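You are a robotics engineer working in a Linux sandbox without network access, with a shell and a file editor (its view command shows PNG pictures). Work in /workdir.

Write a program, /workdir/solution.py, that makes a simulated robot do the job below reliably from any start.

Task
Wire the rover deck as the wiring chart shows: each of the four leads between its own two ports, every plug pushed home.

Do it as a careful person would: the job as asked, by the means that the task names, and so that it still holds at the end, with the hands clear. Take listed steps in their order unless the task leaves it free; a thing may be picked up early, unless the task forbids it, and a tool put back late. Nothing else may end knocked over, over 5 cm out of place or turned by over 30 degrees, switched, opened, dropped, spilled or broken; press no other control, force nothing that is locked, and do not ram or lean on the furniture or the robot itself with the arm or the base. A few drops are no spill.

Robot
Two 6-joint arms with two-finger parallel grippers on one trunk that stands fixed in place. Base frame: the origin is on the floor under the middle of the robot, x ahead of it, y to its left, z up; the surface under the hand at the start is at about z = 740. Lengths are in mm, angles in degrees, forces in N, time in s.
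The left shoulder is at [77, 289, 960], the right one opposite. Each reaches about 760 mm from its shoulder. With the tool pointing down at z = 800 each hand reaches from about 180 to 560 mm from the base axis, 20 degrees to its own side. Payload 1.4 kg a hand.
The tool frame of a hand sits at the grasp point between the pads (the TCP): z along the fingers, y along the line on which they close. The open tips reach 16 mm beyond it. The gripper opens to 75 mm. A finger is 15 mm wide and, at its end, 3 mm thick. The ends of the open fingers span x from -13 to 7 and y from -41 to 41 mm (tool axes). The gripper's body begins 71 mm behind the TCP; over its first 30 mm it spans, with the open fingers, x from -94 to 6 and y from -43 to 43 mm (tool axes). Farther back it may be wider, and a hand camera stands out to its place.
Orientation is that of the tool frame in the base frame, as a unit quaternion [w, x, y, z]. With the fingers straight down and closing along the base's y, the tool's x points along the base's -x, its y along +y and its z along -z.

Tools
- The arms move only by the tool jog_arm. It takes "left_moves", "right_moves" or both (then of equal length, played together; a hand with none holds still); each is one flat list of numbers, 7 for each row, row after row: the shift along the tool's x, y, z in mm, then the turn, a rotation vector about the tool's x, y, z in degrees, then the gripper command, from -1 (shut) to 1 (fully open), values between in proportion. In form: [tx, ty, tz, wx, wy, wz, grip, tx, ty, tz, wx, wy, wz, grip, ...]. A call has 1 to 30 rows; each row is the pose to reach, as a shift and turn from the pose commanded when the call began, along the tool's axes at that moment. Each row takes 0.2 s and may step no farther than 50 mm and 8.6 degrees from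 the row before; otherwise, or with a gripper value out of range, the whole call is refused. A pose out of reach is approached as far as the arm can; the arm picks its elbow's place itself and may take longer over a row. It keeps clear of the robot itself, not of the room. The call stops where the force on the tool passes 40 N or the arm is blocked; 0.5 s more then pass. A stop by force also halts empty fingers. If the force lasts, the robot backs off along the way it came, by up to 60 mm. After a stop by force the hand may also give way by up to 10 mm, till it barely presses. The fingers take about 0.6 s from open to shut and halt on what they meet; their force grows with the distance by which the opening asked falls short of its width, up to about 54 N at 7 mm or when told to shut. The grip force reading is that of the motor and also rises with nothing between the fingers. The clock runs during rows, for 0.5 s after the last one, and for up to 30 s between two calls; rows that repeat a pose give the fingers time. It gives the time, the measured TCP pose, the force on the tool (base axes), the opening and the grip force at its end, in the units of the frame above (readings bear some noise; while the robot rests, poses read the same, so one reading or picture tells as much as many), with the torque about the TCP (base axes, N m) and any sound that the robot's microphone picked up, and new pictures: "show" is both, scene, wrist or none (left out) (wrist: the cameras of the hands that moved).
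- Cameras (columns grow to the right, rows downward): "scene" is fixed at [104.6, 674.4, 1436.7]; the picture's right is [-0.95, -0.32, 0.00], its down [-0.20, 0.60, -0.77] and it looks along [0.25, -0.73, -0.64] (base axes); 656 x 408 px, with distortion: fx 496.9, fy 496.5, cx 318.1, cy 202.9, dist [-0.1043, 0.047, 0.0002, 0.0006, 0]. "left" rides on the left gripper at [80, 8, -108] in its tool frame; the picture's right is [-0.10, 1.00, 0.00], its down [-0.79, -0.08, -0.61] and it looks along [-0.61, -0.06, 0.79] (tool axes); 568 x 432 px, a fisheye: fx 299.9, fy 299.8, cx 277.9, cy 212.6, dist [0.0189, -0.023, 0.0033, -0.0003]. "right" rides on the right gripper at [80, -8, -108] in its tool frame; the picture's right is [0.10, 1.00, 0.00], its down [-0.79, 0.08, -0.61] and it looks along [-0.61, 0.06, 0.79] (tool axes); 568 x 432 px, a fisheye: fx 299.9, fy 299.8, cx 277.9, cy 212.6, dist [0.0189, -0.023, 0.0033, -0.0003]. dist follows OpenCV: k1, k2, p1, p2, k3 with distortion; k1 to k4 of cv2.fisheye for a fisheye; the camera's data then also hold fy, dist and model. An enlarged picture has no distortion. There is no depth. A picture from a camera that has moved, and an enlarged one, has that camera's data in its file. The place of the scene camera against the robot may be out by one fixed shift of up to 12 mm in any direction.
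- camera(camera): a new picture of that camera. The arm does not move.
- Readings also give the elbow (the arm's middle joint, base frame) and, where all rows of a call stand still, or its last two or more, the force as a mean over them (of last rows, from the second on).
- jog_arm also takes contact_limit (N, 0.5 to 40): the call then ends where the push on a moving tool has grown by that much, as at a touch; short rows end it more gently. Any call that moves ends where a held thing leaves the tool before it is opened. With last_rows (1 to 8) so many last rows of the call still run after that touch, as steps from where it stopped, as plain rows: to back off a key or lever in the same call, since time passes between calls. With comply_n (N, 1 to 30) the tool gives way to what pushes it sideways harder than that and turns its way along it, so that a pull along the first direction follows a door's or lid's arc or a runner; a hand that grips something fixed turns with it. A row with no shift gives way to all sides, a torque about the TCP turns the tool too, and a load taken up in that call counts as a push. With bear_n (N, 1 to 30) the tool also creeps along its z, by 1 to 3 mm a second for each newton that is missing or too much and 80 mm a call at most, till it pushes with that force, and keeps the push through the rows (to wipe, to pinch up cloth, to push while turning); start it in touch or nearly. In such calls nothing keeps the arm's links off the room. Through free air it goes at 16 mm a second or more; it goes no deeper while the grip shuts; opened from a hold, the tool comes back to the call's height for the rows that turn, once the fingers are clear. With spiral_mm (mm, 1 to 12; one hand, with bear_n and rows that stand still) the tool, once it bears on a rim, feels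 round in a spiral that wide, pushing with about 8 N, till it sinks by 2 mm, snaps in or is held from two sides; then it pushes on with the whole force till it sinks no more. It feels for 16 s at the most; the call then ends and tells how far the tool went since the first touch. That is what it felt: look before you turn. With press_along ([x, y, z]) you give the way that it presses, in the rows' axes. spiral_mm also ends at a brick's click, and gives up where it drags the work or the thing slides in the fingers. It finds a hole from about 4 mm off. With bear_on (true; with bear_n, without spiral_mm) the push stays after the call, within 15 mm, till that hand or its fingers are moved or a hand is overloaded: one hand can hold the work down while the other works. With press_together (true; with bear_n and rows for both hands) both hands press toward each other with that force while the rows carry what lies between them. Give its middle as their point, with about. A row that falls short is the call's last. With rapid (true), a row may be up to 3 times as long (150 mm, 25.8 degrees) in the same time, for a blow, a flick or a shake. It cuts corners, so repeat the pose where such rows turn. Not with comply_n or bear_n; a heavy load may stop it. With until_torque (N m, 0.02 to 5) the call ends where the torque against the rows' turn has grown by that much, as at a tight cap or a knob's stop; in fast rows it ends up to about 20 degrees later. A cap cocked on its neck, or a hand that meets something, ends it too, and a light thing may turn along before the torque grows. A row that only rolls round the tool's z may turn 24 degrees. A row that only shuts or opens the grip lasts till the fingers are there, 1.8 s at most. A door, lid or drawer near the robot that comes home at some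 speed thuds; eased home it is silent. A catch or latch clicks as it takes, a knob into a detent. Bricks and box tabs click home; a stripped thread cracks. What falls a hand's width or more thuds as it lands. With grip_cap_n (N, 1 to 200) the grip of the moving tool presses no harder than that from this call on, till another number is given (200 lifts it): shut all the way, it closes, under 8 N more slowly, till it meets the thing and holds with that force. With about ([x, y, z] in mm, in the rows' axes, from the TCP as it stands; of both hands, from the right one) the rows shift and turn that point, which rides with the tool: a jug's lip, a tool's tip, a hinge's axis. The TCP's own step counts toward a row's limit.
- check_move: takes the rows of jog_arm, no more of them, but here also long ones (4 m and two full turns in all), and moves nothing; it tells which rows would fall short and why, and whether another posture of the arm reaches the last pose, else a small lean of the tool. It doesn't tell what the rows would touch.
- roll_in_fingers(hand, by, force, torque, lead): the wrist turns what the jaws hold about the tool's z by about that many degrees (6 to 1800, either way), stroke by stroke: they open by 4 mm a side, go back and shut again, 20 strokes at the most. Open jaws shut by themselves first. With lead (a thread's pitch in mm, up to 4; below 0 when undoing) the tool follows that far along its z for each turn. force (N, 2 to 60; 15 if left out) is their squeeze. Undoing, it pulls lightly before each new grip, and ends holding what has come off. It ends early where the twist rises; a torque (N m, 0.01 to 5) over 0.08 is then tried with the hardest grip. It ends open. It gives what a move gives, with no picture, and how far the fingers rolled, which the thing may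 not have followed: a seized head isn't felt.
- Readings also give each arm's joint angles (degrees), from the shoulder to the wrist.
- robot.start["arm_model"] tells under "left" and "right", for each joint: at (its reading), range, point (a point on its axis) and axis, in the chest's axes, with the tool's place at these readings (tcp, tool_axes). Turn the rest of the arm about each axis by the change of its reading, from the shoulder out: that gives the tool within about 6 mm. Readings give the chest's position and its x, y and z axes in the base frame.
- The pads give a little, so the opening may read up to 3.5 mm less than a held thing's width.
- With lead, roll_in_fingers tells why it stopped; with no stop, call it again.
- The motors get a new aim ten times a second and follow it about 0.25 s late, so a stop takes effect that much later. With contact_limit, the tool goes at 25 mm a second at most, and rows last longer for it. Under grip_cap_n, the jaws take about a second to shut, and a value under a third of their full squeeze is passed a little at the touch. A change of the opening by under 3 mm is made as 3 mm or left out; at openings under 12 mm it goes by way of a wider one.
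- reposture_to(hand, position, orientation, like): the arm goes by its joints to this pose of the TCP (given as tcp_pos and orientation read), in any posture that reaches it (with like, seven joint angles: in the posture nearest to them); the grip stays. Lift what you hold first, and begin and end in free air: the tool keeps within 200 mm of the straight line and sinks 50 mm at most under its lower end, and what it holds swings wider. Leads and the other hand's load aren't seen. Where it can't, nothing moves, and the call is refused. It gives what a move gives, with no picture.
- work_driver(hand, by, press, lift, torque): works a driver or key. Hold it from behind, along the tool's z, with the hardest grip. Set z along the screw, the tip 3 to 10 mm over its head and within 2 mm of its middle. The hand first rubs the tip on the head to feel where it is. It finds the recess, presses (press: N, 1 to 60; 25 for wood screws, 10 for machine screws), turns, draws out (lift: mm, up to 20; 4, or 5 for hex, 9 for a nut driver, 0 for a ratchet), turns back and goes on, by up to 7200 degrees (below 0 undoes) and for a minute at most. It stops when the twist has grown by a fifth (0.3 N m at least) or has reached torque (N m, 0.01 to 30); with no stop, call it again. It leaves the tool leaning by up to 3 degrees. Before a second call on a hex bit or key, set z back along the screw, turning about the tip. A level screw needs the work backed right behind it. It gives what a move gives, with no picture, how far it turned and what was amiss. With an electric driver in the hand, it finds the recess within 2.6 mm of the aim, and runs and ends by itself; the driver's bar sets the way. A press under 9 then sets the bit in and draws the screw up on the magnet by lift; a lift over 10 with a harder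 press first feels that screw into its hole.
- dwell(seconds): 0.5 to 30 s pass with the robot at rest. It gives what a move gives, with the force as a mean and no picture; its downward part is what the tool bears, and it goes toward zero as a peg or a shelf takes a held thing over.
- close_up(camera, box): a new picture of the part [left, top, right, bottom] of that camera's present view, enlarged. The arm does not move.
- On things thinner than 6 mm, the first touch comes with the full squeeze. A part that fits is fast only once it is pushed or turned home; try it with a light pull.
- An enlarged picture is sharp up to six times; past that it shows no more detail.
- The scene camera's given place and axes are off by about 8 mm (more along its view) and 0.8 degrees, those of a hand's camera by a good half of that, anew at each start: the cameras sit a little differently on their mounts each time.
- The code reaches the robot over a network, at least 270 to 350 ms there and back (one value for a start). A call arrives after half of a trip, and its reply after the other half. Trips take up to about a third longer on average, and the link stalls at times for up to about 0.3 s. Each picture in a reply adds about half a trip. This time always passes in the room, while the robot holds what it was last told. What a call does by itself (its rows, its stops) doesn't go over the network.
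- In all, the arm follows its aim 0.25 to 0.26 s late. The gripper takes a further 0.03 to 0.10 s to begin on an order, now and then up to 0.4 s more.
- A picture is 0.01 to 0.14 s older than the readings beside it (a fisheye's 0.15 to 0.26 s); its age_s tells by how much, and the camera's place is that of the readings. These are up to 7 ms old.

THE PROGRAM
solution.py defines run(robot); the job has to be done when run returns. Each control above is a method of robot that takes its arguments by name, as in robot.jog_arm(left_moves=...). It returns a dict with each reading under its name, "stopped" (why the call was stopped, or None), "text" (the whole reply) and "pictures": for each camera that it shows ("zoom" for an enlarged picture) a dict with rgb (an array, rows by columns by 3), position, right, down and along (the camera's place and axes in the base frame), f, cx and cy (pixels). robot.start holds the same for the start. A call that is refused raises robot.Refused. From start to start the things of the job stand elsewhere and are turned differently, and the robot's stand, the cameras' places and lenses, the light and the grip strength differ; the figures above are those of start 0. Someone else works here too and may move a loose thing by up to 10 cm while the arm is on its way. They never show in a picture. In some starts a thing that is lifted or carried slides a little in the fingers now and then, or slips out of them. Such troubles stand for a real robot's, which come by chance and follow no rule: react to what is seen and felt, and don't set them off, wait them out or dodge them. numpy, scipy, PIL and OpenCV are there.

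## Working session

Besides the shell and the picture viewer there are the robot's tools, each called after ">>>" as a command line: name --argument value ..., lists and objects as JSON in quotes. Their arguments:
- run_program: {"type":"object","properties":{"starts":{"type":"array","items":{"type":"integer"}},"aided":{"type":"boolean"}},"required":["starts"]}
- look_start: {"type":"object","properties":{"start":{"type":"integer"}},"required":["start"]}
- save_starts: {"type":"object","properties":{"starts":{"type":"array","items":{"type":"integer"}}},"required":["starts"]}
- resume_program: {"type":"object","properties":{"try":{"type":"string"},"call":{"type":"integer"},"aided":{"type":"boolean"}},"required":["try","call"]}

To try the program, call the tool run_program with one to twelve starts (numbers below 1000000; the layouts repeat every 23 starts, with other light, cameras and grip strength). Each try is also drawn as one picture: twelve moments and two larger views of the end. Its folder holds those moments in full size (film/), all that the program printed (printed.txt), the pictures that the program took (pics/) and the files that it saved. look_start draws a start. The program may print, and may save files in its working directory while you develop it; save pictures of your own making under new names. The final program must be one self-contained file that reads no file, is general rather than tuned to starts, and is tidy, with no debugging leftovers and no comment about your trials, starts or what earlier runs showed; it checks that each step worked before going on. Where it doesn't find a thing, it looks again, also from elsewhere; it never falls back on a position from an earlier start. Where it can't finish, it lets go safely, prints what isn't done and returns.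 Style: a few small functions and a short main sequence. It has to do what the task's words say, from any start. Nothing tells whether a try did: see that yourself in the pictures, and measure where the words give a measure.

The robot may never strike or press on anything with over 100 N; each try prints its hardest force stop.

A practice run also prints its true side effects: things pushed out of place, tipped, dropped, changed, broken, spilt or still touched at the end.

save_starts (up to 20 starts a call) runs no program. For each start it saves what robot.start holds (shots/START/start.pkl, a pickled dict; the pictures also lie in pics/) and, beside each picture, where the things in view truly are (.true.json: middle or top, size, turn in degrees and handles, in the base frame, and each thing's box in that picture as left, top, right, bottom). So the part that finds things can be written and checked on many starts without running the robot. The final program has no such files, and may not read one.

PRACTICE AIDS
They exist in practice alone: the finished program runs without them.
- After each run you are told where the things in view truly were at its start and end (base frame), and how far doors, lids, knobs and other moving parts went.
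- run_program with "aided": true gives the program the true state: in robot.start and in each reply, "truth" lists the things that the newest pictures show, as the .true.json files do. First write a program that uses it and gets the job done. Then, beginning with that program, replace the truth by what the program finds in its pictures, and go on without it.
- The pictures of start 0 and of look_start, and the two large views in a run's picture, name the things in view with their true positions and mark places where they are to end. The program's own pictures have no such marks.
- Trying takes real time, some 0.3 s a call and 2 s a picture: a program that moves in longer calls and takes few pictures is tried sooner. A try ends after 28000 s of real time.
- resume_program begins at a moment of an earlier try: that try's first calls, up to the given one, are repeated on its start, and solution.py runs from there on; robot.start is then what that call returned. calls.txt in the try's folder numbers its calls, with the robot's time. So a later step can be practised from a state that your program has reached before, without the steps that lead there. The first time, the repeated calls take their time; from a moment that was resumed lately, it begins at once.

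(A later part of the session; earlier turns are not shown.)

```bash
cd /workdir && cat src/a_base.py src/b_deck.py src/c_arm.py
```

```text
"""Wires the rover deck: four leads, eight plugs.

All places are in the deck's frame (mm, degrees): x into the port face, y to the left along it,
z up from the table. Each arm learns its own errors against that frame by reading the port labels.
A plug's frame sits in the front of its body, x along the nose: pushed home, it is its port's frame.
"""
import re
from contextlib import suppress
from functools import lru_cache
from itertools import islice, product

import cv2
import numpy as np
from numpy.linalg import inv, norm
from scipy.optimize import least_squares
from scipy.spatial.transform import Rotation


class Trouble(Exception):
    """A step did not work."""


# ---------------------------------------------------------------- poses and pictures

def pose(shift=(0, 0, 0), turn=(0, 0, 0)):
    T = np.eye(4)
    T[:3, :3] = cv2.Rodrigues(np.radians(np.array(turn, float)))[0]
    T[:3, 3] = shift
    return T


def frame(origin, axes):
    T = pose(origin)
    T[:3, :3] = Rotation.from_matrix(np.transpose(axes)).as_matrix()
    return T


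def parts(T):
    """Shift and rotation vector of a pose, as six numbers."""
    return np.r_[T[:3, 3], Rotation.from_matrix(T[:3, :3]).as_rotvec(degrees=True)]


def gap(A, B):
    """Shift and turn from pose A to pose B, in the outer axes."""
    return np.r_[B[:3, 3] - A[:3, 3], parts(B @ inv(A))[3:]]


def nudged(T, step):
    """Pose T shifted, and turned about its own origin, in the outer axes."""
    moved = pose(turn=step[3:]) @ T
    moved[:3, 3] = T[:3, 3] + step[:3]
    return moved


def apply(T, points):
    return np.asarray(points, float) @ T[:3, :3].T + T[:3, 3]


def hand_pose(place, heading, tilt):
    """Fingers pointing down, tilted forward by tilt toward the heading."""
    return pose(place, (0, 0, heading)) @ pose(turn=(0, 180 - tilt, 0))


class View:
    """A picture with its lens; camera is where it was taken from, as well as is known."""

    def __init__(self, picture):
        self.rgb = np.asarray(picture["rgb"], np.float32)
        self.camera = frame(picture["position"], [picture[k] for k in ("right", "down", "along")])
        self.f = np.array([picture["f"], picture.get("fy", picture["f"])])
        self.centre = np.array([picture["cx"], picture["cy"]])
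        self.fisheye = picture["dist"] if picture.get("model") == "fisheye" else None

    def project(self, points, camera=None):
        p = apply(inv(self.camera if camera is None else camera), points)
        if self.fisheye is None:
            return p[..., :2] / np.maximum(p[..., 2:], 1) * self.f + self.centre
        off = norm(p[..., :2], axis=-1, keepdims=True) + 1e-9
        angle = np.minimum(np.arctan2(off, p[..., 2:]), 1.5)
        bent = angle * np.polyval([*self.fisheye[::-1], 1], angle ** 2)
        return p[..., :2] / off * bent * self.f + self.centre

    def ray(self, pixel):
        """Direction of a close-up's pixel, in the camera's axes."""
        return np.r_[(pixel - self.centre) / self.f, 1]

    def shows(self, point, margin=10):
        pixel = self.project(point)
        return (pixel > margin).all() and (pixel < np.array(self.rgb.shape[1::-1]) - margin).all()

    def colours(self, points):
        """The colours seen toward a grid of points."""
        return self.sample(self.project(points))

    def sample(self, pixels):
        return cv2.remap(self.rgb, pixels.astype(np.float32), None, cv2.INTER_LINEAR, borderValue=(150,) * 3)


def grid(origin, across, down, width, height):
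    """Points of a flat picture, width by height, about its middle."""
    u, v = np.meshgrid(np.arange(width) - (width - 1) / 2, np.arange(height) - (height - 1) / 2)
    return np.asarray(origin) + u[..., None] * np.asarray(across) + v[..., None] * np.asarray(down)


def peak(scores):
    """Best score of a template match, and its offset from the middle."""
    _, best, _, (x, y) = cv2.minMaxLoc(scores)
    if not (0 < x < scores.shape[1] - 1 and 0 < y < scores.shape[0] - 1):
        return 0, np.zeros(2)
    fine = [(a - c) / (2 * (a - 2 * b + c) - 1e-9) for a, b, c in (scores[y, x - 1:x + 2], scores[y - 1:y + 2, x])]
    return best, np.array([x, y]) + fine - (np.array(scores.shape[::-1]) - 1) / 2


# ---------------------------------------------------------------- the deck

TABLE = 740
PORT_HEIGHT = 36
LABEL_HEIGHT = PORT_HEIGHT + 14.7
ROUND, USB, JACK, NET = (6.6, 0), (13.4, 5.8), (4.4, 0), (13, 9)
# name: (y, rim of the hole, size of the label's letters, light letters on dark)
PORTS = {
    "BATTERY: 12 V OUT": (262.5, ROUND, 4.54, False),
    "CAMERA: DATA": (175.1, USB, 5.9, False),
    "COMPUTER: 12 V IN": (100, ROUND, 5.72, False),
    "COMPUTER: USB A": (60, USB, 5.72, False),
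    "COMPUTER: USB B": (20, USB, 5.72, False),
    "COMPUTER: SERIAL": (-20, JACK, 5.5, False),
    "COMPUTER: NET A": (-60, NET, 5.88, False),
    "COMPUTER: NET B": (-100, NET, 5.88, False),
    "DRIVER: SERIAL": (-171.8, JACK, 5.5, True),
    "SCANNER: NET": (-259.4, NET, 5.9, True),
}
# letter: (width, its strokes as x y x y ...), capitals being 69 high
FONT = {
    " ": (28, ""),
    "1": (56, "12 52 29 65 30 69 30 5|11 5 48 5"),
    "2": (56, "11 52 16 61 28 64 40 61 44 50 39 39 14 17 10 5 47 5"),
    "A": (72, "8 -2 36 70 64 -2|18 23 54 23"),
    "B": (72, "42 36 53 41 56 50 54 59 44 64 14 64 14 5 44 5 56 10 60 20 56 31 42 36 14 36"),
    "D": (72, "14 64 38 64 53 57 61 43 61 26 53 12 38 5 14 5 14 64"),
    "E": (67, "56 64 14 64 14 5 58 5|14 35 53 35"),
    "I": (28, "14 0 14 69"),
    "L": (61, "14 69 14 5 53 5"),
    "N": (72, "13 0 13 69 59 0 59 69"),
    "O": (78, "39 64 55 59 65 46 65 23 55 9 39 4 23 9 12 23 12 46 23 59 39 64"),
    "R": (72, "14 0 14 64 44 64 55 58 59 48 55 37 44 32 14 32|43 32 63 -2"),
    "S": (67, "53 54 48 62 33 65 18 61 13 50 19 40 48 31 56 20 50 8 33 4 16 8 10 17"),
    "T": (61, "6 64 55 64|30 64 30 0"),
    "U": (72, "13 69 13 24 18 11 28 5 44 5 54 11 59 24 59 69"),
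    "V": (67, "7 71 33 0 59 71"),
}
KERNING = {"AT": -7, "TA": -7, " A": -4}


def port_pose(port):
    return pose((0, PORTS[port][0], PORT_HEIGHT))


@lru_cache(None)
def lettering(text, height):
    """The text drawn height pixels high, and the offsets of its letters from its middle."""
    edges = np.cumsum([0] + [FONT[c][0] + KERNING.get(text[i:i + 2], 0) for i, c in enumerate(text)])
    edges = edges - edges[-1] / 2
    ink = np.zeros((600, 2400), np.uint8)
    for letter, x in zip(text, edges):
        for stroke in filter(None, FONT[letter][1].split("|")):
            line = np.array(stroke.split(), float).reshape(-1, 2)
            cv2.polylines(ink[161:440], [np.int32((line + [x, -34.5]) * [4, -4] + [1200, 139])], False, 255, 52)
    scale = height / 276
    width, rows = 2 * int(edges[-1] * 4 * scale + height / 4) + 1, 2 * int(0.75 * height) + 1
    ink = cv2.GaussianBlur(ink.astype(np.float32), (0, 0), 0.6 / scale)
    shrink = np.array([[scale, 0, width // 2 - 1200 * scale], [0, scale, rows // 2 - 300 * scale]])
    middles = [(a + b) * 2 * scale for c, a, b in zip(text, edges, edges[1:]) if c != " "]
    return cv2.warpAffine(ink, shrink, (width, rows)), middles


@lru_cache(None)
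def face_marks(fine):
    """(point, template, sign) of each label, or if fine of each letter and each rim (sign 0)."""
    marks, scale = [], 6 if fine else 2.5
    for name, (y, (wide, high), size, light) in PORTS.items():
        label, middles = lettering(name.split(": ")[1], size * scale)
        point, sign = np.array([0, y + 0.2, LABEL_HEIGHT]), 1 if light else -1
        if not fine:
            marks.append((point, label, sign))
            continue
        middle = (np.array(label.shape[::-1]) - 1) / 2
        for x in middles:
            letter = cv2.getRectSubPix(label, (31, len(label)), (middle[0] + x, middle[1]))
            marks.append((point - [0, x / scale, 0], letter, sign))
        u, v = np.abs(grid((0, 0), (1, 0), (0, 1), int((wide + 3) * scale), int(((high or wide) + 3) * scale))).T / scale
        off = np.maximum(u - wide / 2, v - high / 2) if high else np.hypot(u, v) - wide / 2
        marks.append((np.array([0, y, PORT_HEIGHT]), np.exp(-off.T ** 2 / 0.32).astype(np.float32), 0))
    return scale, marks


def match_marks(view, fine, reach):
    """Points of the port face found within reach of where they are expected, and their pixels."""
    scale, marks = face_marks(fine)
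    points, pixels = [], []
    for point, template, sign in marks:
        if not view.shows(point):
            continue
        rows, width = np.array(template.shape) + 2 * int(reach * scale)
        grey = view.colours(grid(point, (0, -1 / scale, 0), (0, 0, -1 / scale), width, rows)).mean(2)
        grey = sign * grey if sign else np.hypot(cv2.Sobel(grey, -1, 1, 0), cv2.Sobel(grey, -1, 0, 1))
        score, offset = peak(cv2.matchTemplate(grey, template, cv2.TM_CCOEFF_NORMED))
        if score > (0.78 if fine and sign else 0.6):
            points.append(point)
            pixels.append(view.project(point - np.r_[0, offset / scale]))
    return np.array(points), np.array(pixels)


def fit_camera(view, points, pixels, slack, noise):
    """Moves view.camera, by about slack, till the points fall on their pixels. Gives the inliers."""
    pivot = pose(points.mean(0))

    def moved(x):
        return pivot @ pose(x[:3], x[3:]) @ inv(pivot) @ view.camera

    def misses(x):
        return np.r_[(view.project(points, moved(x)) - pixels).ravel() / noise, x / slack]

    x = least_squares(misses, np.zeros(6), loss="soft_l1").x
    x = least_squares(misses, x, loss="cauchy", f_scale=2).x
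    view.camera = moved(x)
    return points[norm(view.project(points) - pixels, axis=1) < 3 * noise]


def register(view, doubt, least):
    """Corrects view.camera, thought right to doubt mm, by the port labels, if it finds at least that many marks."""
    before, found = view.camera, []
    slack = np.array([1, 1, 1, 0.2, 0.2, 0.2]) * doubt
    rough = [(False, doubt + 3, 2), (False, 8, 1)] if doubt > 6 else [(False, doubt, 1), (True, 4, 1)]
    for fine, reach, noise in rough + [(True, 2, 0.4), (True, 1, 0.3)]:
        points, pixels = match_marks(view, fine, reach)
        found = fit_camera(view, points, pixels, slack, noise) if len(points) else []
    log('reg', len(found)) if doubt < 10 else 0  # DEV
    if len(found) < least:
        view.camera = before
    return len(found) >= least


# ---------------------------------------------------------------- the arms

JOINTS = [0, 1, 3, 4, 5, 6]
FINGERTIPS = pose((6, 0, 16))                             # the point between their rear corners, from the TCP
FINGER_SPAN = 77                                          # between the middles of the open tips
STIFFNESS = np.radians([80, 80, 80, 10, 10, 10])          # N m per degree that a joint trails its aim
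FRICTION = np.array([0.25, 0.6, 0.5, 0.45, 0.35, 0.4])     # degrees that it trails when running free
RUN_UP = np.array([0.7, 0.6, 0.6, 0.9, 0.8, 0.8])
# How far the arm's errors may go: base shift, joint offsets, sag of three joints, hand shift and turn.
ERROR_SIZES = np.r_[60, 60, 10, 15, [2] * 5, [1] * 3, [1] * 3, [0.4] * 3]


class Arm:
    """One arm. Its poses are those of the fingertips, in the deck's frame."""

    stops = 0       # a stop of either arm makes the robot forget the commanded pose of both

    def __init__(self, robot, side):
        self.robot, self.side, self.outward = robot, side, 1 if side == "left" else -1
        model, chest = robot.start["arm_model"][side], np.array(robot.start["chest position"])
        self.zero, self.limits = np.array(model["at"])[JOINTS], np.array(model["range"])[JOINTS].T
        self.pivots, self.axes = np.array(model["point"])[JOINTS] + chest, np.array(model["axis"])[JOINTS]
        self.home = frame(model["tcp"] + chest, model["tool_axes"])
        self.lens = View(robot.start["pictures"][side])
        self.mount = inv(self.home) @ self.lens.camera
        self.eye = inv(FINGERTIPS) @ self.mount
        self.base, self.errors, self.sightings = pose((0, 0, -TABLE)), np.zeros(len(ERROR_SIZES)), []
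        self.q = self.aim = self.zero
        self.rest = self.angles(hand_pose((270, 340 * self.outward, 190), 0, 0))
        self.opening, self.anchored, self.snapped = 75, None, False
        self.read(robot.start)

    def chain(self, q):
        """The TCP in the robot's frame, and each joint's effect on it per degree."""
        T, pivots, axes = np.eye(4), [], []
        for pivot, axis, angle in zip(self.pivots, self.axes, q - self.zero):
            pivots.append(apply(T, pivot))
            axes.append(T[:3, :3] @ axis)
            turn = pose(turn=axis * angle)
            turn[:3, 3] = pivot - turn[:3, :3] @ pivot
            T = T @ turn
        T = T @ self.home
        return T, np.hstack([np.radians(np.cross(axes, T[:3, 3] - pivots)), axes]).T

    def unchain(self, tcp, q):
        """The joint angles near q for a TCP, or None."""
        weight = np.array([1, 1, 1, 3, 3, 3])
        for _ in range(40):
            T, effect = self.chain(q)
            miss, effect = gap(T, tcp) * weight, effect * weight[:, None]
            if norm(miss) < 0.02:
                return q
            step = np.linalg.solve(effect.T @ effect + 0.02 * np.eye(6), effect.T @ miss)
            q = np.clip(q + step * min(1, 20 / np.abs(step).max()), *self.limits)
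        return None

    def flaws(self, q, errors):
        """What the errors add before the joints, to them, and after them."""
        sag = np.r_[0, errors[9:12] * self.chain(q)[1][2, 1:4] / 5, 0, 0]
        return pose(errors[:3]) @ self.base, errors[3:9] + sag, FINGERTIPS @ pose(errors[12:15], errors[15:])

    def place(self, q, errors=None):
        before, offsets, after = self.flaws(q, self.errors if errors is None else errors)
        return before @ self.chain(q + offsets)[0] @ after

    def angles(self, T, near=None):
        """The joint readings at which the hand truly stands at T, or None."""
        q = self.q if near is None else near
        for _ in range(2):
            before, offsets, after = self.flaws(q, self.errors)
            q = self.unchain(inv(before) @ T @ inv(after), q + offsets)
            if q is None:
                return None
            q = q - offsets
        return q

    @property
    def hand(self):
        return self.place(self.q)

    def learn(self, view):
        """Refits the arm's errors with one more registered view, which counts the most."""
        self.sightings.append((view.q, view.camera @ inv(self.eye)))

        def misses(errors):
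            off = [gap(self.place(q, errors), seen) / [0.7, 1, 0.6, 0.15, 0.3, 0.2] for q, seen in self.sightings]
            return np.r_[np.ravel(off), 2 * off[-1], errors / ERROR_SIZES]

        self.errors = least_squares(misses, self.errors, x_scale=ERROR_SIZES, max_nfev=6).x

    def read(self, reply):
        tcp = pose(reply[self.side + "_tcp_pos"])
        tcp[:3, :3] = Rotation.from_quat(np.roll(reply[self.side + "_orientation"], -1)).as_matrix()
        rough = np.array(reply[self.side + "_joint angles"])[JOINTS]
        exact = self.unchain(tcp, rough)
        self.q = rough if exact is None else exact
        self.width = reply[self.side + "_grip_width"]
        self.force = np.array(reply[self.side + "_contact_force"])

    def play(self, goals, rapid=False):
        """Sends joint aims, one a row, or more rows where a step is too long for one."""
        aims = [self.aim]
        for goal in goals:
            step = gap(self.chain(aims[-1])[0], self.chain(goal)[0]) / (3 if rapid else 1)
            aims += list(np.linspace(aims[-1], goal, int(max(norm(step[:3]) / 46, norm(step[3:]) / 8.2)) + 2)[1:])
        for first in range(1, len(aims), 30):
            origin, rows = inv(self.chain(self.aim)[0]), []
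            for self.aim in aims[first:first + 30]:
                rows += [*parts(origin @ self.chain(self.aim)[0]), self.opening / 37.5 - 1]
            reply = self.robot.jog_arm(**{self.side + "_moves": [float(x) for x in rows]}, rapid=rapid)
            self.read(reply)
            for sound in re.findall("snap|pop", reply["text"].partition("heard:")[2].partition("\n")[0]):
                self.snapped = sound == "snap"
            if reply["stopped"]:
                self.aim, Arm.stops = self.q, Arm.stops + 1
                raise Trouble(f"the {self.side} arm was stopped: {reply['stopped']}")

    def anchor(self):
        """In free air: makes the robot's commanded pose the aim again, as rows count from it."""
        if self.anchored != Arm.stops:
            tcp = self.chain(self.aim)[0]
            turn = np.roll(Rotation.from_matrix(tcp[:3, :3]).as_quat(), 1)
            self.read(self.robot.reposture_to(hand=self.side, position=tcp[:3, 3].tolist(), orientation=turn.tolist(),
                                              like=np.insert(self.aim, 2, 0).tolist()))
            self.anchored = Arm.stops

    def glide(self, goals, pace=35):
        """Runs the aim through joint angles, pace mm a row at most."""
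        aims, last = [], self.aim
        for goal in goals:
            step = gap(self.chain(last)[0], self.chain(goal)[0])
            rows = int(max(norm(step[:3]) / pace, np.abs(goal - last).max() / 5, norm(step[3:]) / 7)) + 1
            aims += list(np.linspace(last, goal, rows + 1)[1:])
            last = goal
        self.play(aims)

    def go(self, *goals, pace=35):
        """Moves the hand through poses, in straight lines where the joints allow."""
        path, T = [self.q], self.hand
        for goal in goals:
            end = self.reach(goal, path[-1])
            step = gap(T, goal)
            count = int(max(norm(step[:3]) / pace, np.abs(end - path[-1]).max() / 6)) + 1
            for share, q in zip(np.linspace(0, 1, count + 1)[1:], np.linspace(path[-1], end, count + 1)[1:]):
                between = self.place(q)
                between[:3, 3] = T[:3, 3] + share * step[:3]
                straight = self.angles(between, q)
                path.append(q if straight is None else straight)
            T = goal
        self.glide([q + FRICTION * np.clip((q - last) / 0.2, -1, 1) for last, q in zip(path, path[1:])], pace * 1.3)

    def approach(self, start, near, end, pace=8):
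        """Moves through three close poses so that each joint ends on a known side of its friction."""
        start, near, end = (self.reach(T) for T in (start, near, end))
        way = np.where(end > start, 1, -1)
        start = near - way * np.maximum(way * (near - start), RUN_UP)
        self.glide([start - way * FRICTION, start - way * FRICTION, near + way * FRICTION, end + way * FRICTION], pace)

    def pressing(self, point, force):
        """How far the aims must lie beyond the joints for a point of the hand to press with a force."""
        levers = [apply(self.place(self.q + step) - self.place(self.q - step), point) for step in np.eye(6) / 2]
        return np.degrees(np.dot(levers, force)) / 1000 / STIFFNESS

    def reach(self, T, near=None):
        for seed in (near, self.rest):
            q = self.angles(T, seed)
            if q is not None:
                return q
        raise Trouble(f"the {self.side} arm can't reach that far")

    def grip(self, opening):
        self.opening = opening
        self.play([self.aim] * 2)

    def seen(self, picture):
        view = View(picture)
        q = self.unchain(view.camera @ inv(self.mount), self.q)
        view.q = self.q if q is None else q
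        view.camera = self.place(view.q) @ self.eye
        return view

    def look(self):
        return self.seen(self.robot.camera(camera=self.side)["pictures"][self.side])

    def zoom(self, point, half):
        """A close-up of half pixels to each side of a point."""
        size = np.array(self.lens.rgb.shape[1::-1])
        middle = np.clip(self.lens.project(point, self.hand @ self.eye), half, size - half)
        box = [int(x) for x in (*(middle - half), *(middle + half))]
        return self.seen(self.robot.close_up(camera=self.side, box=box)["pictures"]["zoom"])
```

```bash
cd /workdir && cat src/d_setup.py src/e_plug.py
```

```text
# ---------------------------------------------------------------- getting the bearings

HUES = {"red": 0, "yellow": 47, "green": 138, "blue": 220}


def coloured(rgb, colour, least=0.4):
    """Where a picture has a lead's colour, with at least that saturation."""
    hue, saturation, value = cv2.split(cv2.cvtColor(rgb, cv2.COLOR_RGB2HSV))
    near = np.abs((hue - HUES[colour] + 180) % 360 - 180) < {"green": 30, "blue": 20}.get(colour, 16)
    return near & (saturation > (0.4 + 0.45 * least if colour == "yellow" else least)) & (saturation * value > 12)


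def thick_blobs(mask, width):
    """Pixel lists (x, y) of the parts of a mask that are at least width pixels thick, largest first."""
    disc = cv2.getStructuringElement(cv2.MORPH_ELLIPSE, (width, width))
    count, labels = cv2.connectedComponents(cv2.morphologyEx(mask.astype(np.uint8), cv2.MORPH_OPEN, disc))
    return sorted((np.argwhere(labels == i)[:, ::-1] for i in range(1, count)), key=len, reverse=True)


def rough_deck(view, robot_frame):
    """The deck's pose before the robot, from the battery, driver and scanner, or None."""
    points = grid((540, 0, 35), (0, -2, 0), (-2, 0, 0), 500, 130)
    rgb, seen, known = view.colours(apply(robot_frame, points)), [], []
    for colour, y in (("yellow", 262), ("red", -172), ("blue", -259)):
        for blob in thick_blobs(coloured(rgb, colour), 15)[:1]:
            spots = points[blob[:, 1], blob[:, 0]]
            front = spots[spots[:, 0] < spots[:, 0].min() + 50]
            seen.append(complex(front[:, 0].min() + 20, front[:, 1].mean()))
            known.append(complex(0, y))
    if len(seen) < 2:
        return None
    seen, known = np.array(seen), np.array(known)
    turn = np.angle(np.vdot(known - known.mean(), seen - seen.mean())) if np.ptp(known.imag) > 200 else 0
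    origin = seen.mean() - known.mean() * np.exp(1j * turn)
    return pose((origin.real, origin.imag, 0), (0, 0, np.degrees(turn)))


def first_fix(view):
    """Registers a view whose distance from the deck is little known."""
    guess, tried = view.camera, []
    for scale in (1, 0.94, 1.06, 0.88, 1.13, 0.82, 1.2):
        view.camera = nudged(guess, np.r_[(scale - 1) * (guess[:3, 3] - [0, 0, LABEL_HEIGHT]), 0, 0, 0])
        tried.append((len(match_marks(view, False, 45)[0]), view.camera))
    for _, view.camera in sorted(tried, key=lambda t: -t[0])[:3]:
        if register(view, 42, 14):
            return True
    return False


def fingertips(view, eye):
    """The point between the open fingertips in the camera's axes, or None."""
    tips = inv(eye)
    across = tips[:3, 1]
    down = np.cross(across, tips[:3, 3])
    down *= np.sign(down @ tips[:3, 2]) / norm(down)
    view.camera, rays = np.eye(4), []
    for side in (1, -1):
        points = grid(tips[:3, 3] + side * FINGER_SPAN / 2 * across, across / 10, down / 10, 260, 260)
        rgb = cv2.GaussianBlur(view.colours(points), (0, 0), 1.2)
        value = rgb.max(2)
        dark = (value < np.percentile(value, [3, 70]).mean()) & (np.ptp(rgb, axis=2) < 30)
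        blobs = [blob for blob in thick_blobs(dark, 9) if blob[:, 1].min() == 0]
        if not blobs:
            return None
        end = blobs[0][blobs[0][:, 1] > blobs[0][:, 1].max() - 8]
        if end[:, 1].max() > 250 or np.ptp(end[:, 0]) > 45:
            return None
        rays.append(points[end[:, 1].max(), round(end[:, 0].mean())])
    ranges, miss = np.linalg.lstsq(np.transpose([rays[0], -rays[1]]), across * FINGER_SPAN, rcond=None)[:2]
    return ranges @ rays / 2 if miss[0] < 4 else None


def raised(T, height):
    return pose((0, 0, height)) @ T


def travel(arm, goal, height):
    """Goes to the goal with the fingertips that high on the way, or as high as the arm gets them."""
    arm.anchor()
    way = []
    for end in (arm.hand, goal):
        above = (raised(end, up) for up in np.arange(height - end[2, 3], 5, -10))
        way += islice((T for T in above if arm.angles(T) is not None), 1)
    arm.go(*way, goal)


def park(arm):
    """Lifts the hand and takes it out to its own side."""
    if np.abs(arm.q - arm.rest).max() > 3:
        travel(arm, arm.place(arm.rest), 110)


def find_fingers(arm):
    """Measures where the camera sits against the fingertips, with the bare table behind them."""
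    brightest, last = 0, None
    arm.anchor()
    for x, y in ((280, 150), (300, 110), (270, 70), (290, 190), (310, 50), (260, 120)):
        arm.go(hand_pose((x, y * arm.outward, 130), 0, 0))
        view = arm.zoom(arm.hand[:3, 3], 112)
        view.rgb = brightest = np.maximum(view.rgb, brightest)
        tips = fingertips(view, arm.eye)
        if tips is not None and last is not None and norm(tips - last) < 0.7:
            arm.eye = pose(-apply(arm.eye, tips)) @ arm.eye
            return
        last = tips
    raise Trouble(f"the {arm.side} camera doesn't show the fingertips")


def find_deck(arm):
    """Finds the deck and from then on takes its frame as the arm's."""
    robot_frame = arm.base
    for x, y, z in ((330, 60, 170), (300, 0, 150), (350, 130, 190), (280, 80, 210)):
        arm.go(arm.base @ inv(robot_frame) @ hand_pose((x, y * arm.outward, z), 0, 22))
        deck = rough_deck(arm.look(), arm.base @ inv(robot_frame))
        if deck is None:
            continue
        arm.base = inv(deck) @ robot_frame
        arm.go(hand_pose((-140, 20 * arm.outward, 125), 0, 28))
        view = arm.zoom((0, 0, LABEL_HEIGHT), 100)
        if first_fix(view):
            arm.learn(view)
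            return
    raise Trouble(f"the {arm.side} camera doesn't show the deck")


def get_bearings(arm):
    """Learns the arm's errors from views of the labels in several postures."""
    find_fingers(arm)
    find_deck(arm)
    for x, y, z, heading, tilt in ((-70, 20, 90, 0, 35), (-80, 70, 85, -45, 25), (-110, 110, 110, 35, 20),
                                   (-60, 210, 80, 0, 35)):
        goal = hand_pose((x, y * arm.outward, z), heading * arm.outward, tilt)
        if arm.angles(goal) is not None:
            arm.go(goal)
            view = arm.zoom((0, goal[1, 3] - x * np.tan(np.radians(heading * arm.outward)) / 2, LABEL_HEIGHT), 120)
            if register(view, 14, 14):
                arm.learn(view)
    park(arm)


# ---------------------------------------------------------------- seeing the plugs

# colour: (width and height of the body, length of the nose)
PLUGS = {"red": (13, 13, 9), "blue": (17, 12, 9), "green": (12, 12, 14), "yellow": (16, 14, 13)}
FLAT_NOSED = ("blue", "yellow")
BODY = 28
MIDDLE = np.array([-BODY / 2, 0, 0])


@lru_cache(None)
def plug_shape(colour):
    """Corners of a plug's body and of its strain relief."""
    core = np.array(PLUGS[colour][:2]) / 2 - 2.8
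    turns = np.radians([quarter + step for quarter in range(0, 360, 90) for step in (0.01, 30, 60, 89.99)])
    ring = np.c_[np.cos(turns), np.sin(turns)]

    def section(x, radius, core=0):
        return np.c_[np.full(len(ring), x), np.sign(ring) * core + ring * radius]

    body = [section(x, radius, core) for x, radius in ((0, 1.25), (-1.5, 2.75), (1.5 - BODY, 2.75), (-BODY, 1.25))]
    return np.vstack(body), np.vstack([section(-BODY, 4.2), section(-BODY - 9, 3)])


def outline(view, plug, shape):
    """Points of a plug, in its frame, that make its outline in a view, with their outward normals."""
    pixels = [view.project(apply(plug, part)).astype(np.float32) for part in shape]
    hulls = [cv2.convexHull(part, returnPoints=False).ravel() for part in pixels]
    points, normals = [], []
    for part, flat, hull, other in zip(shape, pixels, hulls, (pixels[1][hulls[1]], pixels[0][hulls[0]])):
        spacing = cv2.arcLength(pixels[0][hulls[0]], True) / 130
        for a, b in zip(hull, np.roll(hull, -1)):
            edge = flat[b] - flat[a]
            count = int(norm(edge) / spacing + 0.5)
            for share in (np.arange(count) + 0.5) / max(count, 1):
                point = part[a] + share * (part[b] - part[a])
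                free = cv2.pointPolygonTest(other, tuple(map(float, flat[a] + share * edge)), True) < -spacing / 2
                if free and (point[0] > part[-1, 0] or part is shape[0] or abs(point[1]) > 2.7):
                    points.append(point)
                    normals.append(np.array([edge[1], -edge[0]]) / norm(edge))
    return np.array(points), np.array(normals)


def colour_edges(view, colour, pixels, normals, reach):
    """How far along each normal the colour ends, or nan."""
    steps = np.arange(-reach - 5, reach + 5.1, 0.5)
    along = normals[:, ::-1] * [1, -1]
    lines = pixels[:, None] + steps[:, None] * normals[:, None]
    rgb = np.mean([view.sample(lines + side * along[:, None]) for side in (-1.5, -0.5, 0.5, 1.5)], axis=0)
    inside = cv2.blur(coloured(rgb, colour, 0.25).astype(np.float32), (6, 1))
    ends = np.pad(inside[:, :-6] - inside[:, 6:], ((0, 0), (3, 3)))
    tint = cv2.cvtColor(np.float32([[[HUES[colour], 1, 1]]]), cv2.COLOR_HSV2RGB).ravel()
    fall = -np.gradient(cv2.GaussianBlur(rgb @ (tint - tint.mean()), (9, 1), 1.6), axis=1)
    offsets = np.full(len(pixels), np.nan)
    for i, end in enumerate((ends - 0.2 * np.abs(steps) / reach).argmax(1)):
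        if ends[i, end] > 0.7 and 6 < end < len(steps) - 7:
            weights = np.maximum(fall[i, end - 6:end + 7] - 0.4 * fall[i, end - 6:end + 7].max(), 1e-9)
            offsets[i] = weights @ steps[end - 6:end + 7] / weights.sum()
    return offsets


def fit_plug(view, colour, guess, slack, reaches=(3, 2, 1.2, 0.8, 0.5, 0.4), pivot=MIDDLE):
    """A plug's pose by its outline, within about slack of the guess, and the share of the outline that fits."""
    per_mm = view.f[0] / norm(apply(guess, MIDDLE) - view.camera[:3, 3])

    def moved(x):
        return guess @ pose(pivot) @ pose(x[:3], x[3:]) @ inv(pose(pivot))

    def misses(x):
        return ((view.project(apply(moved(x), points)) - edges) * normals).sum(1) / per_mm

    x = np.zeros(6)
    for reach in reaches:
        points, normals = outline(view, moved(x), plug_shape(colour))
        pixels = view.project(apply(moved(x), points))
        edges = pixels + colour_edges(view, colour, pixels, normals, round(reach * per_mm) + 1)[:, None] * normals
        effect = np.nan_to_num([misses(x + step) - misses(x) for step in np.eye(6) / 20]) * 20
        for _ in range(4):
            off = np.nan_to_num(misses(x))
            weighted = effect / ((0.3 * reach) ** 2 + off ** 2) / 4
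            x -= np.linalg.solve(weighted @ effect.T + np.diag(slack ** -2.0), weighted @ off + x / slack ** 2)
    return moved(x), np.mean(np.abs(misses(x)) < 0.25)


def match_plug(view, colour, guesses, reach):
    """(score, pose) of the guesses, each shifted across the line of sight to where the colour fits it best."""
    middle = apply(guesses[0], MIDDLE)
    eye = view.camera[:3, 3]
    along = (middle - eye) / norm(middle - eye)
    across = np.cross(view.camera[:3, 1], along)
    axes = np.array([across, np.cross(along, across)]) / norm(across)
    size = 2 * (int(reach) + 30) + 1
    mask = coloured(view.colours(grid(middle, *(axes / 2), 2 * size, 2 * size)), colour, 0.3).astype(np.float32)
    found = []
    for guess in guesses:
        shadow = np.zeros((122, 122), np.uint8)
        for part in plug_shape(colour):
            rays = apply(guess, part) - eye
            flat = (rays * norm(middle - eye) / (rays @ along)[:, None]) @ axes.T
            cv2.fillConvexPoly(shadow, cv2.convexHull(np.int32(flat * 2 + 61)), 1)
        border = cv2.dilate(shadow, np.ones((13, 13))) - shadow
        template = np.float32(shadow / shadow.sum() - border / border.sum())
        _, score, _, spot = cv2.minMaxLoc(cv2.matchTemplate(mask, template, cv2.TM_CCORR))
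        found.append((score, nudged(guess, np.r_[(np.array(spot) / 2 - int(reach)) @ axes, 0, 0, 0])))
    return sorted(found, key=lambda f: -f[0])


def heading_of(T):
    return np.degrees(np.arctan2(T[1, 0], T[0, 0]))


def lying(colour, middle, heading, roll=0):
    """The pose of a plug that lies on the table."""
    return pose((*middle[:2], PLUGS[colour][1] / 2), (0, 0, heading)) @ pose(-MIDDLE, (roll, 0, 0))


def sight_plug(view, colour, guesses, reach):
    """The pose of a loose plug within reach of the guesses, or None."""
    fits = []
    for _, guess in match_plug(view, colour, guesses, reach)[:3]:
        fits.append(fit_plug(view, colour, guess, np.array([4, 4, 3, 2, 2, 10])))
        if fits[-1][1] > 0.85:
            break
    if max(share for _, share in fits) < 0.85:
        start = max(fits, key=lambda fit: fit[1])[0]
        for roll in (0, 30, -30, 90) if colour in FLAT_NOSED else (0, 30, -30):
            plug, share = fit_plug(view, colour, start @ pose(turn=(roll, 0, 0)), np.array([4, 4, 6, 15, 10, 10]))
            fits.append((plug, share - 0.08))
    plug, share = max(fits, key=lambda fit: fit[1])
    return plug if share > 0.5 else None


def sight_again(view, colour, plug, reach):
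    plug = sight_plug(view, colour, [plug @ pose(MIDDLE, (0, 0, turn)) @ pose(-MIDDLE) for turn in (0, -15, 15)], reach)
    if plug is None:
        raise Trouble(f"the {colour} plug is not where it was")
    return plug


def level(plug):
    """The plug's pose without its roll."""
    pitch = -np.degrees(np.arcsin(plug[2, 0]))
    return pose(plug[:3, 3], (0, 0, heading_of(plug))) @ pose(turn=(0, pitch if abs(pitch) > 4 else 0, 0))


def on_its_side(colour, plug):
    return colour in FLAT_NOSED and abs(float(plug[2, 1])) > 0.7
```

```bash
cd /workdir && cat src/f_plan.py
```

```text
# ---------------------------------------------------------------- finding plugs and choosing a grip

# The wiring chart. colour: (left port, right port)
LEADS = {
    "red": ("BATTERY: 12 V OUT", "COMPUTER: 12 V IN"),
    "blue": ("CAMERA: DATA", "COMPUTER: USB B"),
    "green": ("COMPUTER: SERIAL", "DRIVER: SERIAL"),
    "yellow": ("COMPUTER: NET A", "SCANNER: NET"),
}
COLOURS = {port: colour for colour, ports in LEADS.items() for port in ports}
EDGE = -250         # of the table, toward the robot
TABLETOP = grid((-175, 0, 6), (0, -1, 0), (-1, 0, 0), 860, 370)
# Where a hand looks at the table from: (x, outward y, outward heading)
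LOOKOUTS = ((-150, 230, 0), (-150, 20, -50), (-200, 320, -40), (-110, 120, 30), (-220, 60, 0))
# How a hand looks down on a plug: (its tilt, how far its camera stays behind the plug)
OVERHEAD = ((-15, 0), (-5, 25), (5, 50), (15, 75), (25, 110), (33, 140), (40, 180))
# What stands on the deck: (front, middle y, half width, top)
BLOCKS = [(-6, 0, 320, 14), (0, 0, 305, 62), (0, 175, 42, 82), (0, -259, 45, 82), (30, 0, 120, 75)]


def take_turn(arms, arm):
    """Gets the other arm out of this one's way."""
    park(arms[arm is arms[0]])
    return arm


def nearest_first(arms, y):
    return sorted(arms, key=lambda arm: -arm.outward * (y - arm.base[1, 3]))


def in_reach(arm, hand, above=60):
    """Whether the arm reaches a pose, and the way to it from above, with room to spare in its joints."""
    q = arm.angles(hand, arm.rest)
    if q is None or np.any((q < arm.limits[0] + 4) | (q > arm.limits[1] - 4)) or q[2] > 158:
        return False
    return arm.angles(raised(hand, above), q) is not None


def seen_on(view, colour, port, point):
    """Whether a point is seen in line with the plug in a port."""
    corners = np.vstack(plug_shape(colour)) * [1.1, 1.3, 1.3]
    hull = cv2.convexHull(view.project(apply(port_pose(port), corners)).astype(np.float32))
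    return cv2.pointPolygonTest(hull, tuple(map(float, view.project(point))), False) >= 0


def add_plugs(arm, view, colour, plugs, wired):
    """Adds the loose plugs of a colour that a view shows."""
    for blob in thick_blobs(coloured(view.colours(TABLETOP), colour), 9)[:6]:
        spot, known = TABLETOP[blob[:, 1], blob[:, 0]].mean(0), [apply(plug, MIDDLE) for plug in plugs]
        if (len(plugs) == len(free_ports(colour, wired)) or not 60 < len(blob) < 2500 or spot[0] > -3
                or any(norm(spot - other) < 16 for other in known)
                or any(seen_on(view, colour, port, spot) for port in LEADS[colour] if port in wired)):
            continue
        close = arm.zoom(spot, 30)
        plug = sight_plug(close, colour, [lying(colour, spot, heading) for heading in range(0, 360, 15)], 12)
        if plug is None: log('candidate', colour, spot, len(blob))  # DEV
        if plug is not None:
            sight = apply(plug, MIDDLE) - close.camera[:3, 3]
            plug[:3, 3] += sight * (PLUGS[colour][1] / 2 - apply(plug, MIDDLE)[2]) / sight[2]
            if all(norm(apply(plug, MIDDLE) - other) > 11 for other in known):
                plugs.append(plug)


def free_ports(colour, wired):
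    return [port for port in LEADS[colour] if port not in wired]


def find_plugs(arms, colours, wired):
    """The loose plugs of these colours, and the points of the table that leads cover."""
    plugs, clutter = {colour: [] for colour in colours}, []
    order = nearest_first(arms, np.mean([PORTS[port][0] for colour in colours for port in LEADS[colour]]))
    for lookouts, arm in product((LOOKOUTS[:2], LOOKOUTS[2:]), order):
        for x, y, heading in lookouts:
            hand = hand_pose((x, y * arm.outward, 170), heading * arm.outward, 0)
            if not in_reach(arm, hand, 0):
                continue
            travel(take_turn(arms, arm), hand, 110)
            view = arm.look()
            clutter += [TABLETOP[coloured(view.colours(TABLETOP), colour)][::5] for colour in PLUGS]
            for colour in colours:
                add_plugs(arm, view, colour, plugs[colour], wired)
            if all(len(plugs[colour]) == len(free_ports(colour, wired)) for colour in colours):
                return plugs, np.vstack(clutter)
    return plugs, np.vstack(clutter)


def tried_on(plug, tried):
    """The grips that were tried on a plug where it still lies."""
    return [grip for place, grip in tried if norm(gap(place, plug)[:3]) < 12]


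def jobs(plugs, wired, tried):
    """(colour, plug, port), from the deck outward, with the port that keeps each lead uncrossed."""
    loose = [(colour, plug) for colour in plugs for plug in plugs[colour]]
    for colour, plug in sorted(loose, key=lambda job: (len(tried_on(job[1], tried)) // 2, -job[1][0, 3])):
        on_right = any(apply(inv(plug), apply(other, MIDDLE))[1] > 1 for other in plugs[colour])
        yield colour, plug, free_ports(colour, wired)[-1 if on_right else 0]


def look_down(arms, colour, plug):
    """Looks at a plug from straight above. Gives its pose, and the points round it that other things cover."""
    middle = apply(plug, MIDDLE)
    for (tilt, behind), arm, heading in product(OVERHEAD, nearest_first(arms, middle[1]), (0, -45, -90, 45)):
        hand = hand_pose((0, 0, 95), heading * arm.outward, tilt)
        hand[:2, 3] = middle[:2] - (hand @ arm.eye)[:2, 3] + hand[:2, 0] * behind
        if in_reach(arm, hand, 0):
            break
    else:
        raise Trouble(f"no camera gets over the {colour} plug")
    arm.opening = 75
    travel(take_turn(arms, arm), hand, 100)
    view = arm.zoom(middle, 75)
    plug = sight_again(view, colour, plug, 20)
    around = grid((-20, 0, 0), (1, 0, 0), (0, 1, 0), 80, 50)
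    rgb = view.colours(apply(level(plug), around))
    beside = np.abs(around[..., 1]) > 2.5 + np.where(around[..., 0] > -BODY - 3, PLUGS[colour][0] / 2, 4)
    covered = np.any([coloured(rgb, other) & (beside | (other != colour)) for other in PLUGS], axis=0)
    return plug, apply(level(plug), around[covered])


def is_clear(hand, opening, wired, margin):
    """Whether the fingers and the camera keep off the deck and off the plugs in it."""
    fingers = [(-front * (10 + 0.9 * up), side * (opening / 2 + thick * np.interp(up, (0, 28, 68), (3, 7.5, 24))), -up)
               for up in range(0, 88, 3) for front in (0, 0.5, 1) for side in (1, -1) for thick in (0, 1)]
    box = np.array(list(product((-1, -0.5, 0, 0.5, 1), repeat=3)))
    body, camera = box * [50, 43, 15] + [-50, 0, -102], box * [24, 31, 24] + [74, 0, -124]
    x, y, z = apply(hand, np.vstack([fingers, body, camera])).T
    hits = [(x > front - margin) & (np.abs(y - middle) < half + margin) & (z < top + margin) for front, middle, half, top in BLOCKS]
    hits += [(x > -45 - margin) & (np.abs(y - PORTS[port][0]) < 9 + margin) & (np.abs(z - PORT_HEIGHT) < 7 + margin)
             for port in wired]
    return not np.any(hits)


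def can_push(arm, colour, held, port, wired):
    hand = port_pose(port) @ inv(held)
    return is_clear(hand, PLUGS[colour][0], set(wired) - {port}, 0) and in_reach(arm, hand)


class Grip:
    """A way to take a plug, with the fingertips back mm behind its front. hand is in the plug's frame.

    The hand may lean and stand askew to keep off the deck: the plug comes straight as the fingers close.
    """

    def __init__(self, arm, colour, tilt, back=21, spare=18, lean=0, skew=0, backward=False):
        width, height, _ = PLUGS[colour]
        self.arm, self.colour, self.back, self.on_body = arm, colour, back, back < BODY + 8
        self.opening = width + max(spare, 8 + 0.42 * abs(skew))
        pads = pose((7 - back, 0, (1 if self.on_body else -1) - height / 2 + width * abs(lean) / 115))
        straight = hand_pose((7 if backward else -7, 0, 0), 180 * backward, tilt)
        self.hand = pads @ pose(turn=(0, 0, skew)) @ pose(turn=(lean, 0, 0)) @ straight
        self.held = inv(pads @ straight)

    def is_free(self, hand, wired):
        return all(is_clear(raised(hand, z), self.opening, wired, 3) for z in (0, 15, 30)) and in_reach(self.arm, hand)

    def covers(self, plug, points):
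        """How many of the points lie between the open fingers."""
        x, y, _ = apply(inv(plug), points).T
        return np.sum((np.abs(x + self.back - 6) < 9) & (np.abs(y) < self.opening / 2 + 2))


def ways_in(arms, colour, port, wired):
    """(cost, grip) of the grips that can push a plug into this port, the best first."""
    ways = []
    for tilt, (far, arm) in product((33, 37, 29, 24), enumerate(nearest_first(arms, PORTS[port][0]))):
        if can_push(arm, colour, Grip(arm, colour, tilt).held, port, wired):
            ways += [(abs(tilt - 33) / 2 + far + back - 21 + (18 - spare) / 4 + abs(lean) / 3 + abs(skew) / 4,
                      Grip(arm, colour, tilt, back, spare, lean, skew))
                     for back, spare, lean, skew in product((21, 25), (18, 10), range(-20, 21, 10), range(-24, 25, 12))]
    return sorted(ways, key=lambda way: way[0])


def ways_over(arms, colour):
    """(cost, grip) of the grips that only move a plug."""
    return [(25 + abs(tilt - 20) / 10 + abs(back - 19) / 3 + abs(lean) / 2 + 8 * backward,
             Grip(arm, colour, tilt, back, 11, lean, 0, backward))
            for arm, tilt, back, lean, backward in product(arms, (20, 33, 0), (19, 9, 30, 43), range(-30, 31, 10), (False, True))]


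def free_spots(colour, plug, others, wired, clutter):
    """Poses for a plug on the table, the best first: near, clear of leads, and of its other end as that is dragged."""
    here, spots = apply(plug, MIDDLE), []
    anchors = [apply(port_pose(port), (-37, 0, 0)) for port in LEADS[colour] if port in wired]
    clutter = clutter[norm(clutter - here, axis=1) > 20]
    for x, y, heading in product(range(-190, -70, 20), range(-250, 251, 25), range(-75, 76, 25)):
        shift = np.array([x, y, here[2]]) - here
        if 40 < norm(shift) < 260:
            spot, ahead = lying(colour, (x, y), heading), plug[:3, 0] * (plug[:3, 0] @ shift)
            dragged = [apply(other, MIDDLE) + move for other in others for move in (shift, shift / 2, ahead, ahead / 2)]
            things = np.vstack([clutter, *dragged])
            room = min(norm(things - apply(spot, (along, 0, 0)), axis=1).min(initial=99) for along in (5, -18))
            taut = max([norm(apply(spot, (-37, 0, 0)) - anchor) - 230 for anchor in anchors] + [0])
            over_edge = max([EDGE + 25 - point[0] for point in dragged] + [0])
            turn = norm(gap(level(plug), spot)[3:])
            spots.append((norm(shift) + 15 * max(0, 25 - room) + 5 * (taut + over_edge) + turn, spot))
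    return [spot for _, spot in sorted(spots, key=lambda s: s[0])]


def choose_grip(arms, colour, plug, port, wired, cover, spots, failed):
    """(cost, grip, spot): no spot if the grip brings the plug to the port, else one from which that can be done."""
    def cost(price, grip):
        repeats = sum((other.arm, other.back) == (grip.arm, grip.back) for other in failed if other)
        return price + 1.5 * grip.covers(level(plug), cover) + 3 * repeats ** 3

    direct, sideways = ways_in(arms, colour, port, wired), on_its_side(colour, plug)
    options = [(cost(*way), way[1], True) for way in direct if not sideways]
    options += [(cost(*way), way[1], False) for way in ways_over(arms, colour)]
    spots = (spot for spot in spots if any(g.is_free(spot @ g.hand, wired) for _, g in direct[:4]))
    spots = lru_cache(None)(lambda found=spots: list(islice(found, 40)))
    for price, grip, is_direct in sorted(options, key=lambda option: option[0]):
        if not grip.is_free(level(plug) @ grip.hand, wired):
            continue
        if is_direct:
            return price, grip, None
        for spot, roll in product(spots(), (52, -52) if sideways else (0,)):
            spot = raised(spot, 5 * sideways) @ pose(turn=(roll, 0, 0))
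            if grip.is_free(spot @ inv(grip.held), wired):
                return price, grip, spot
    raise Trouble(f"no hand gets at the {colour} plug")
```

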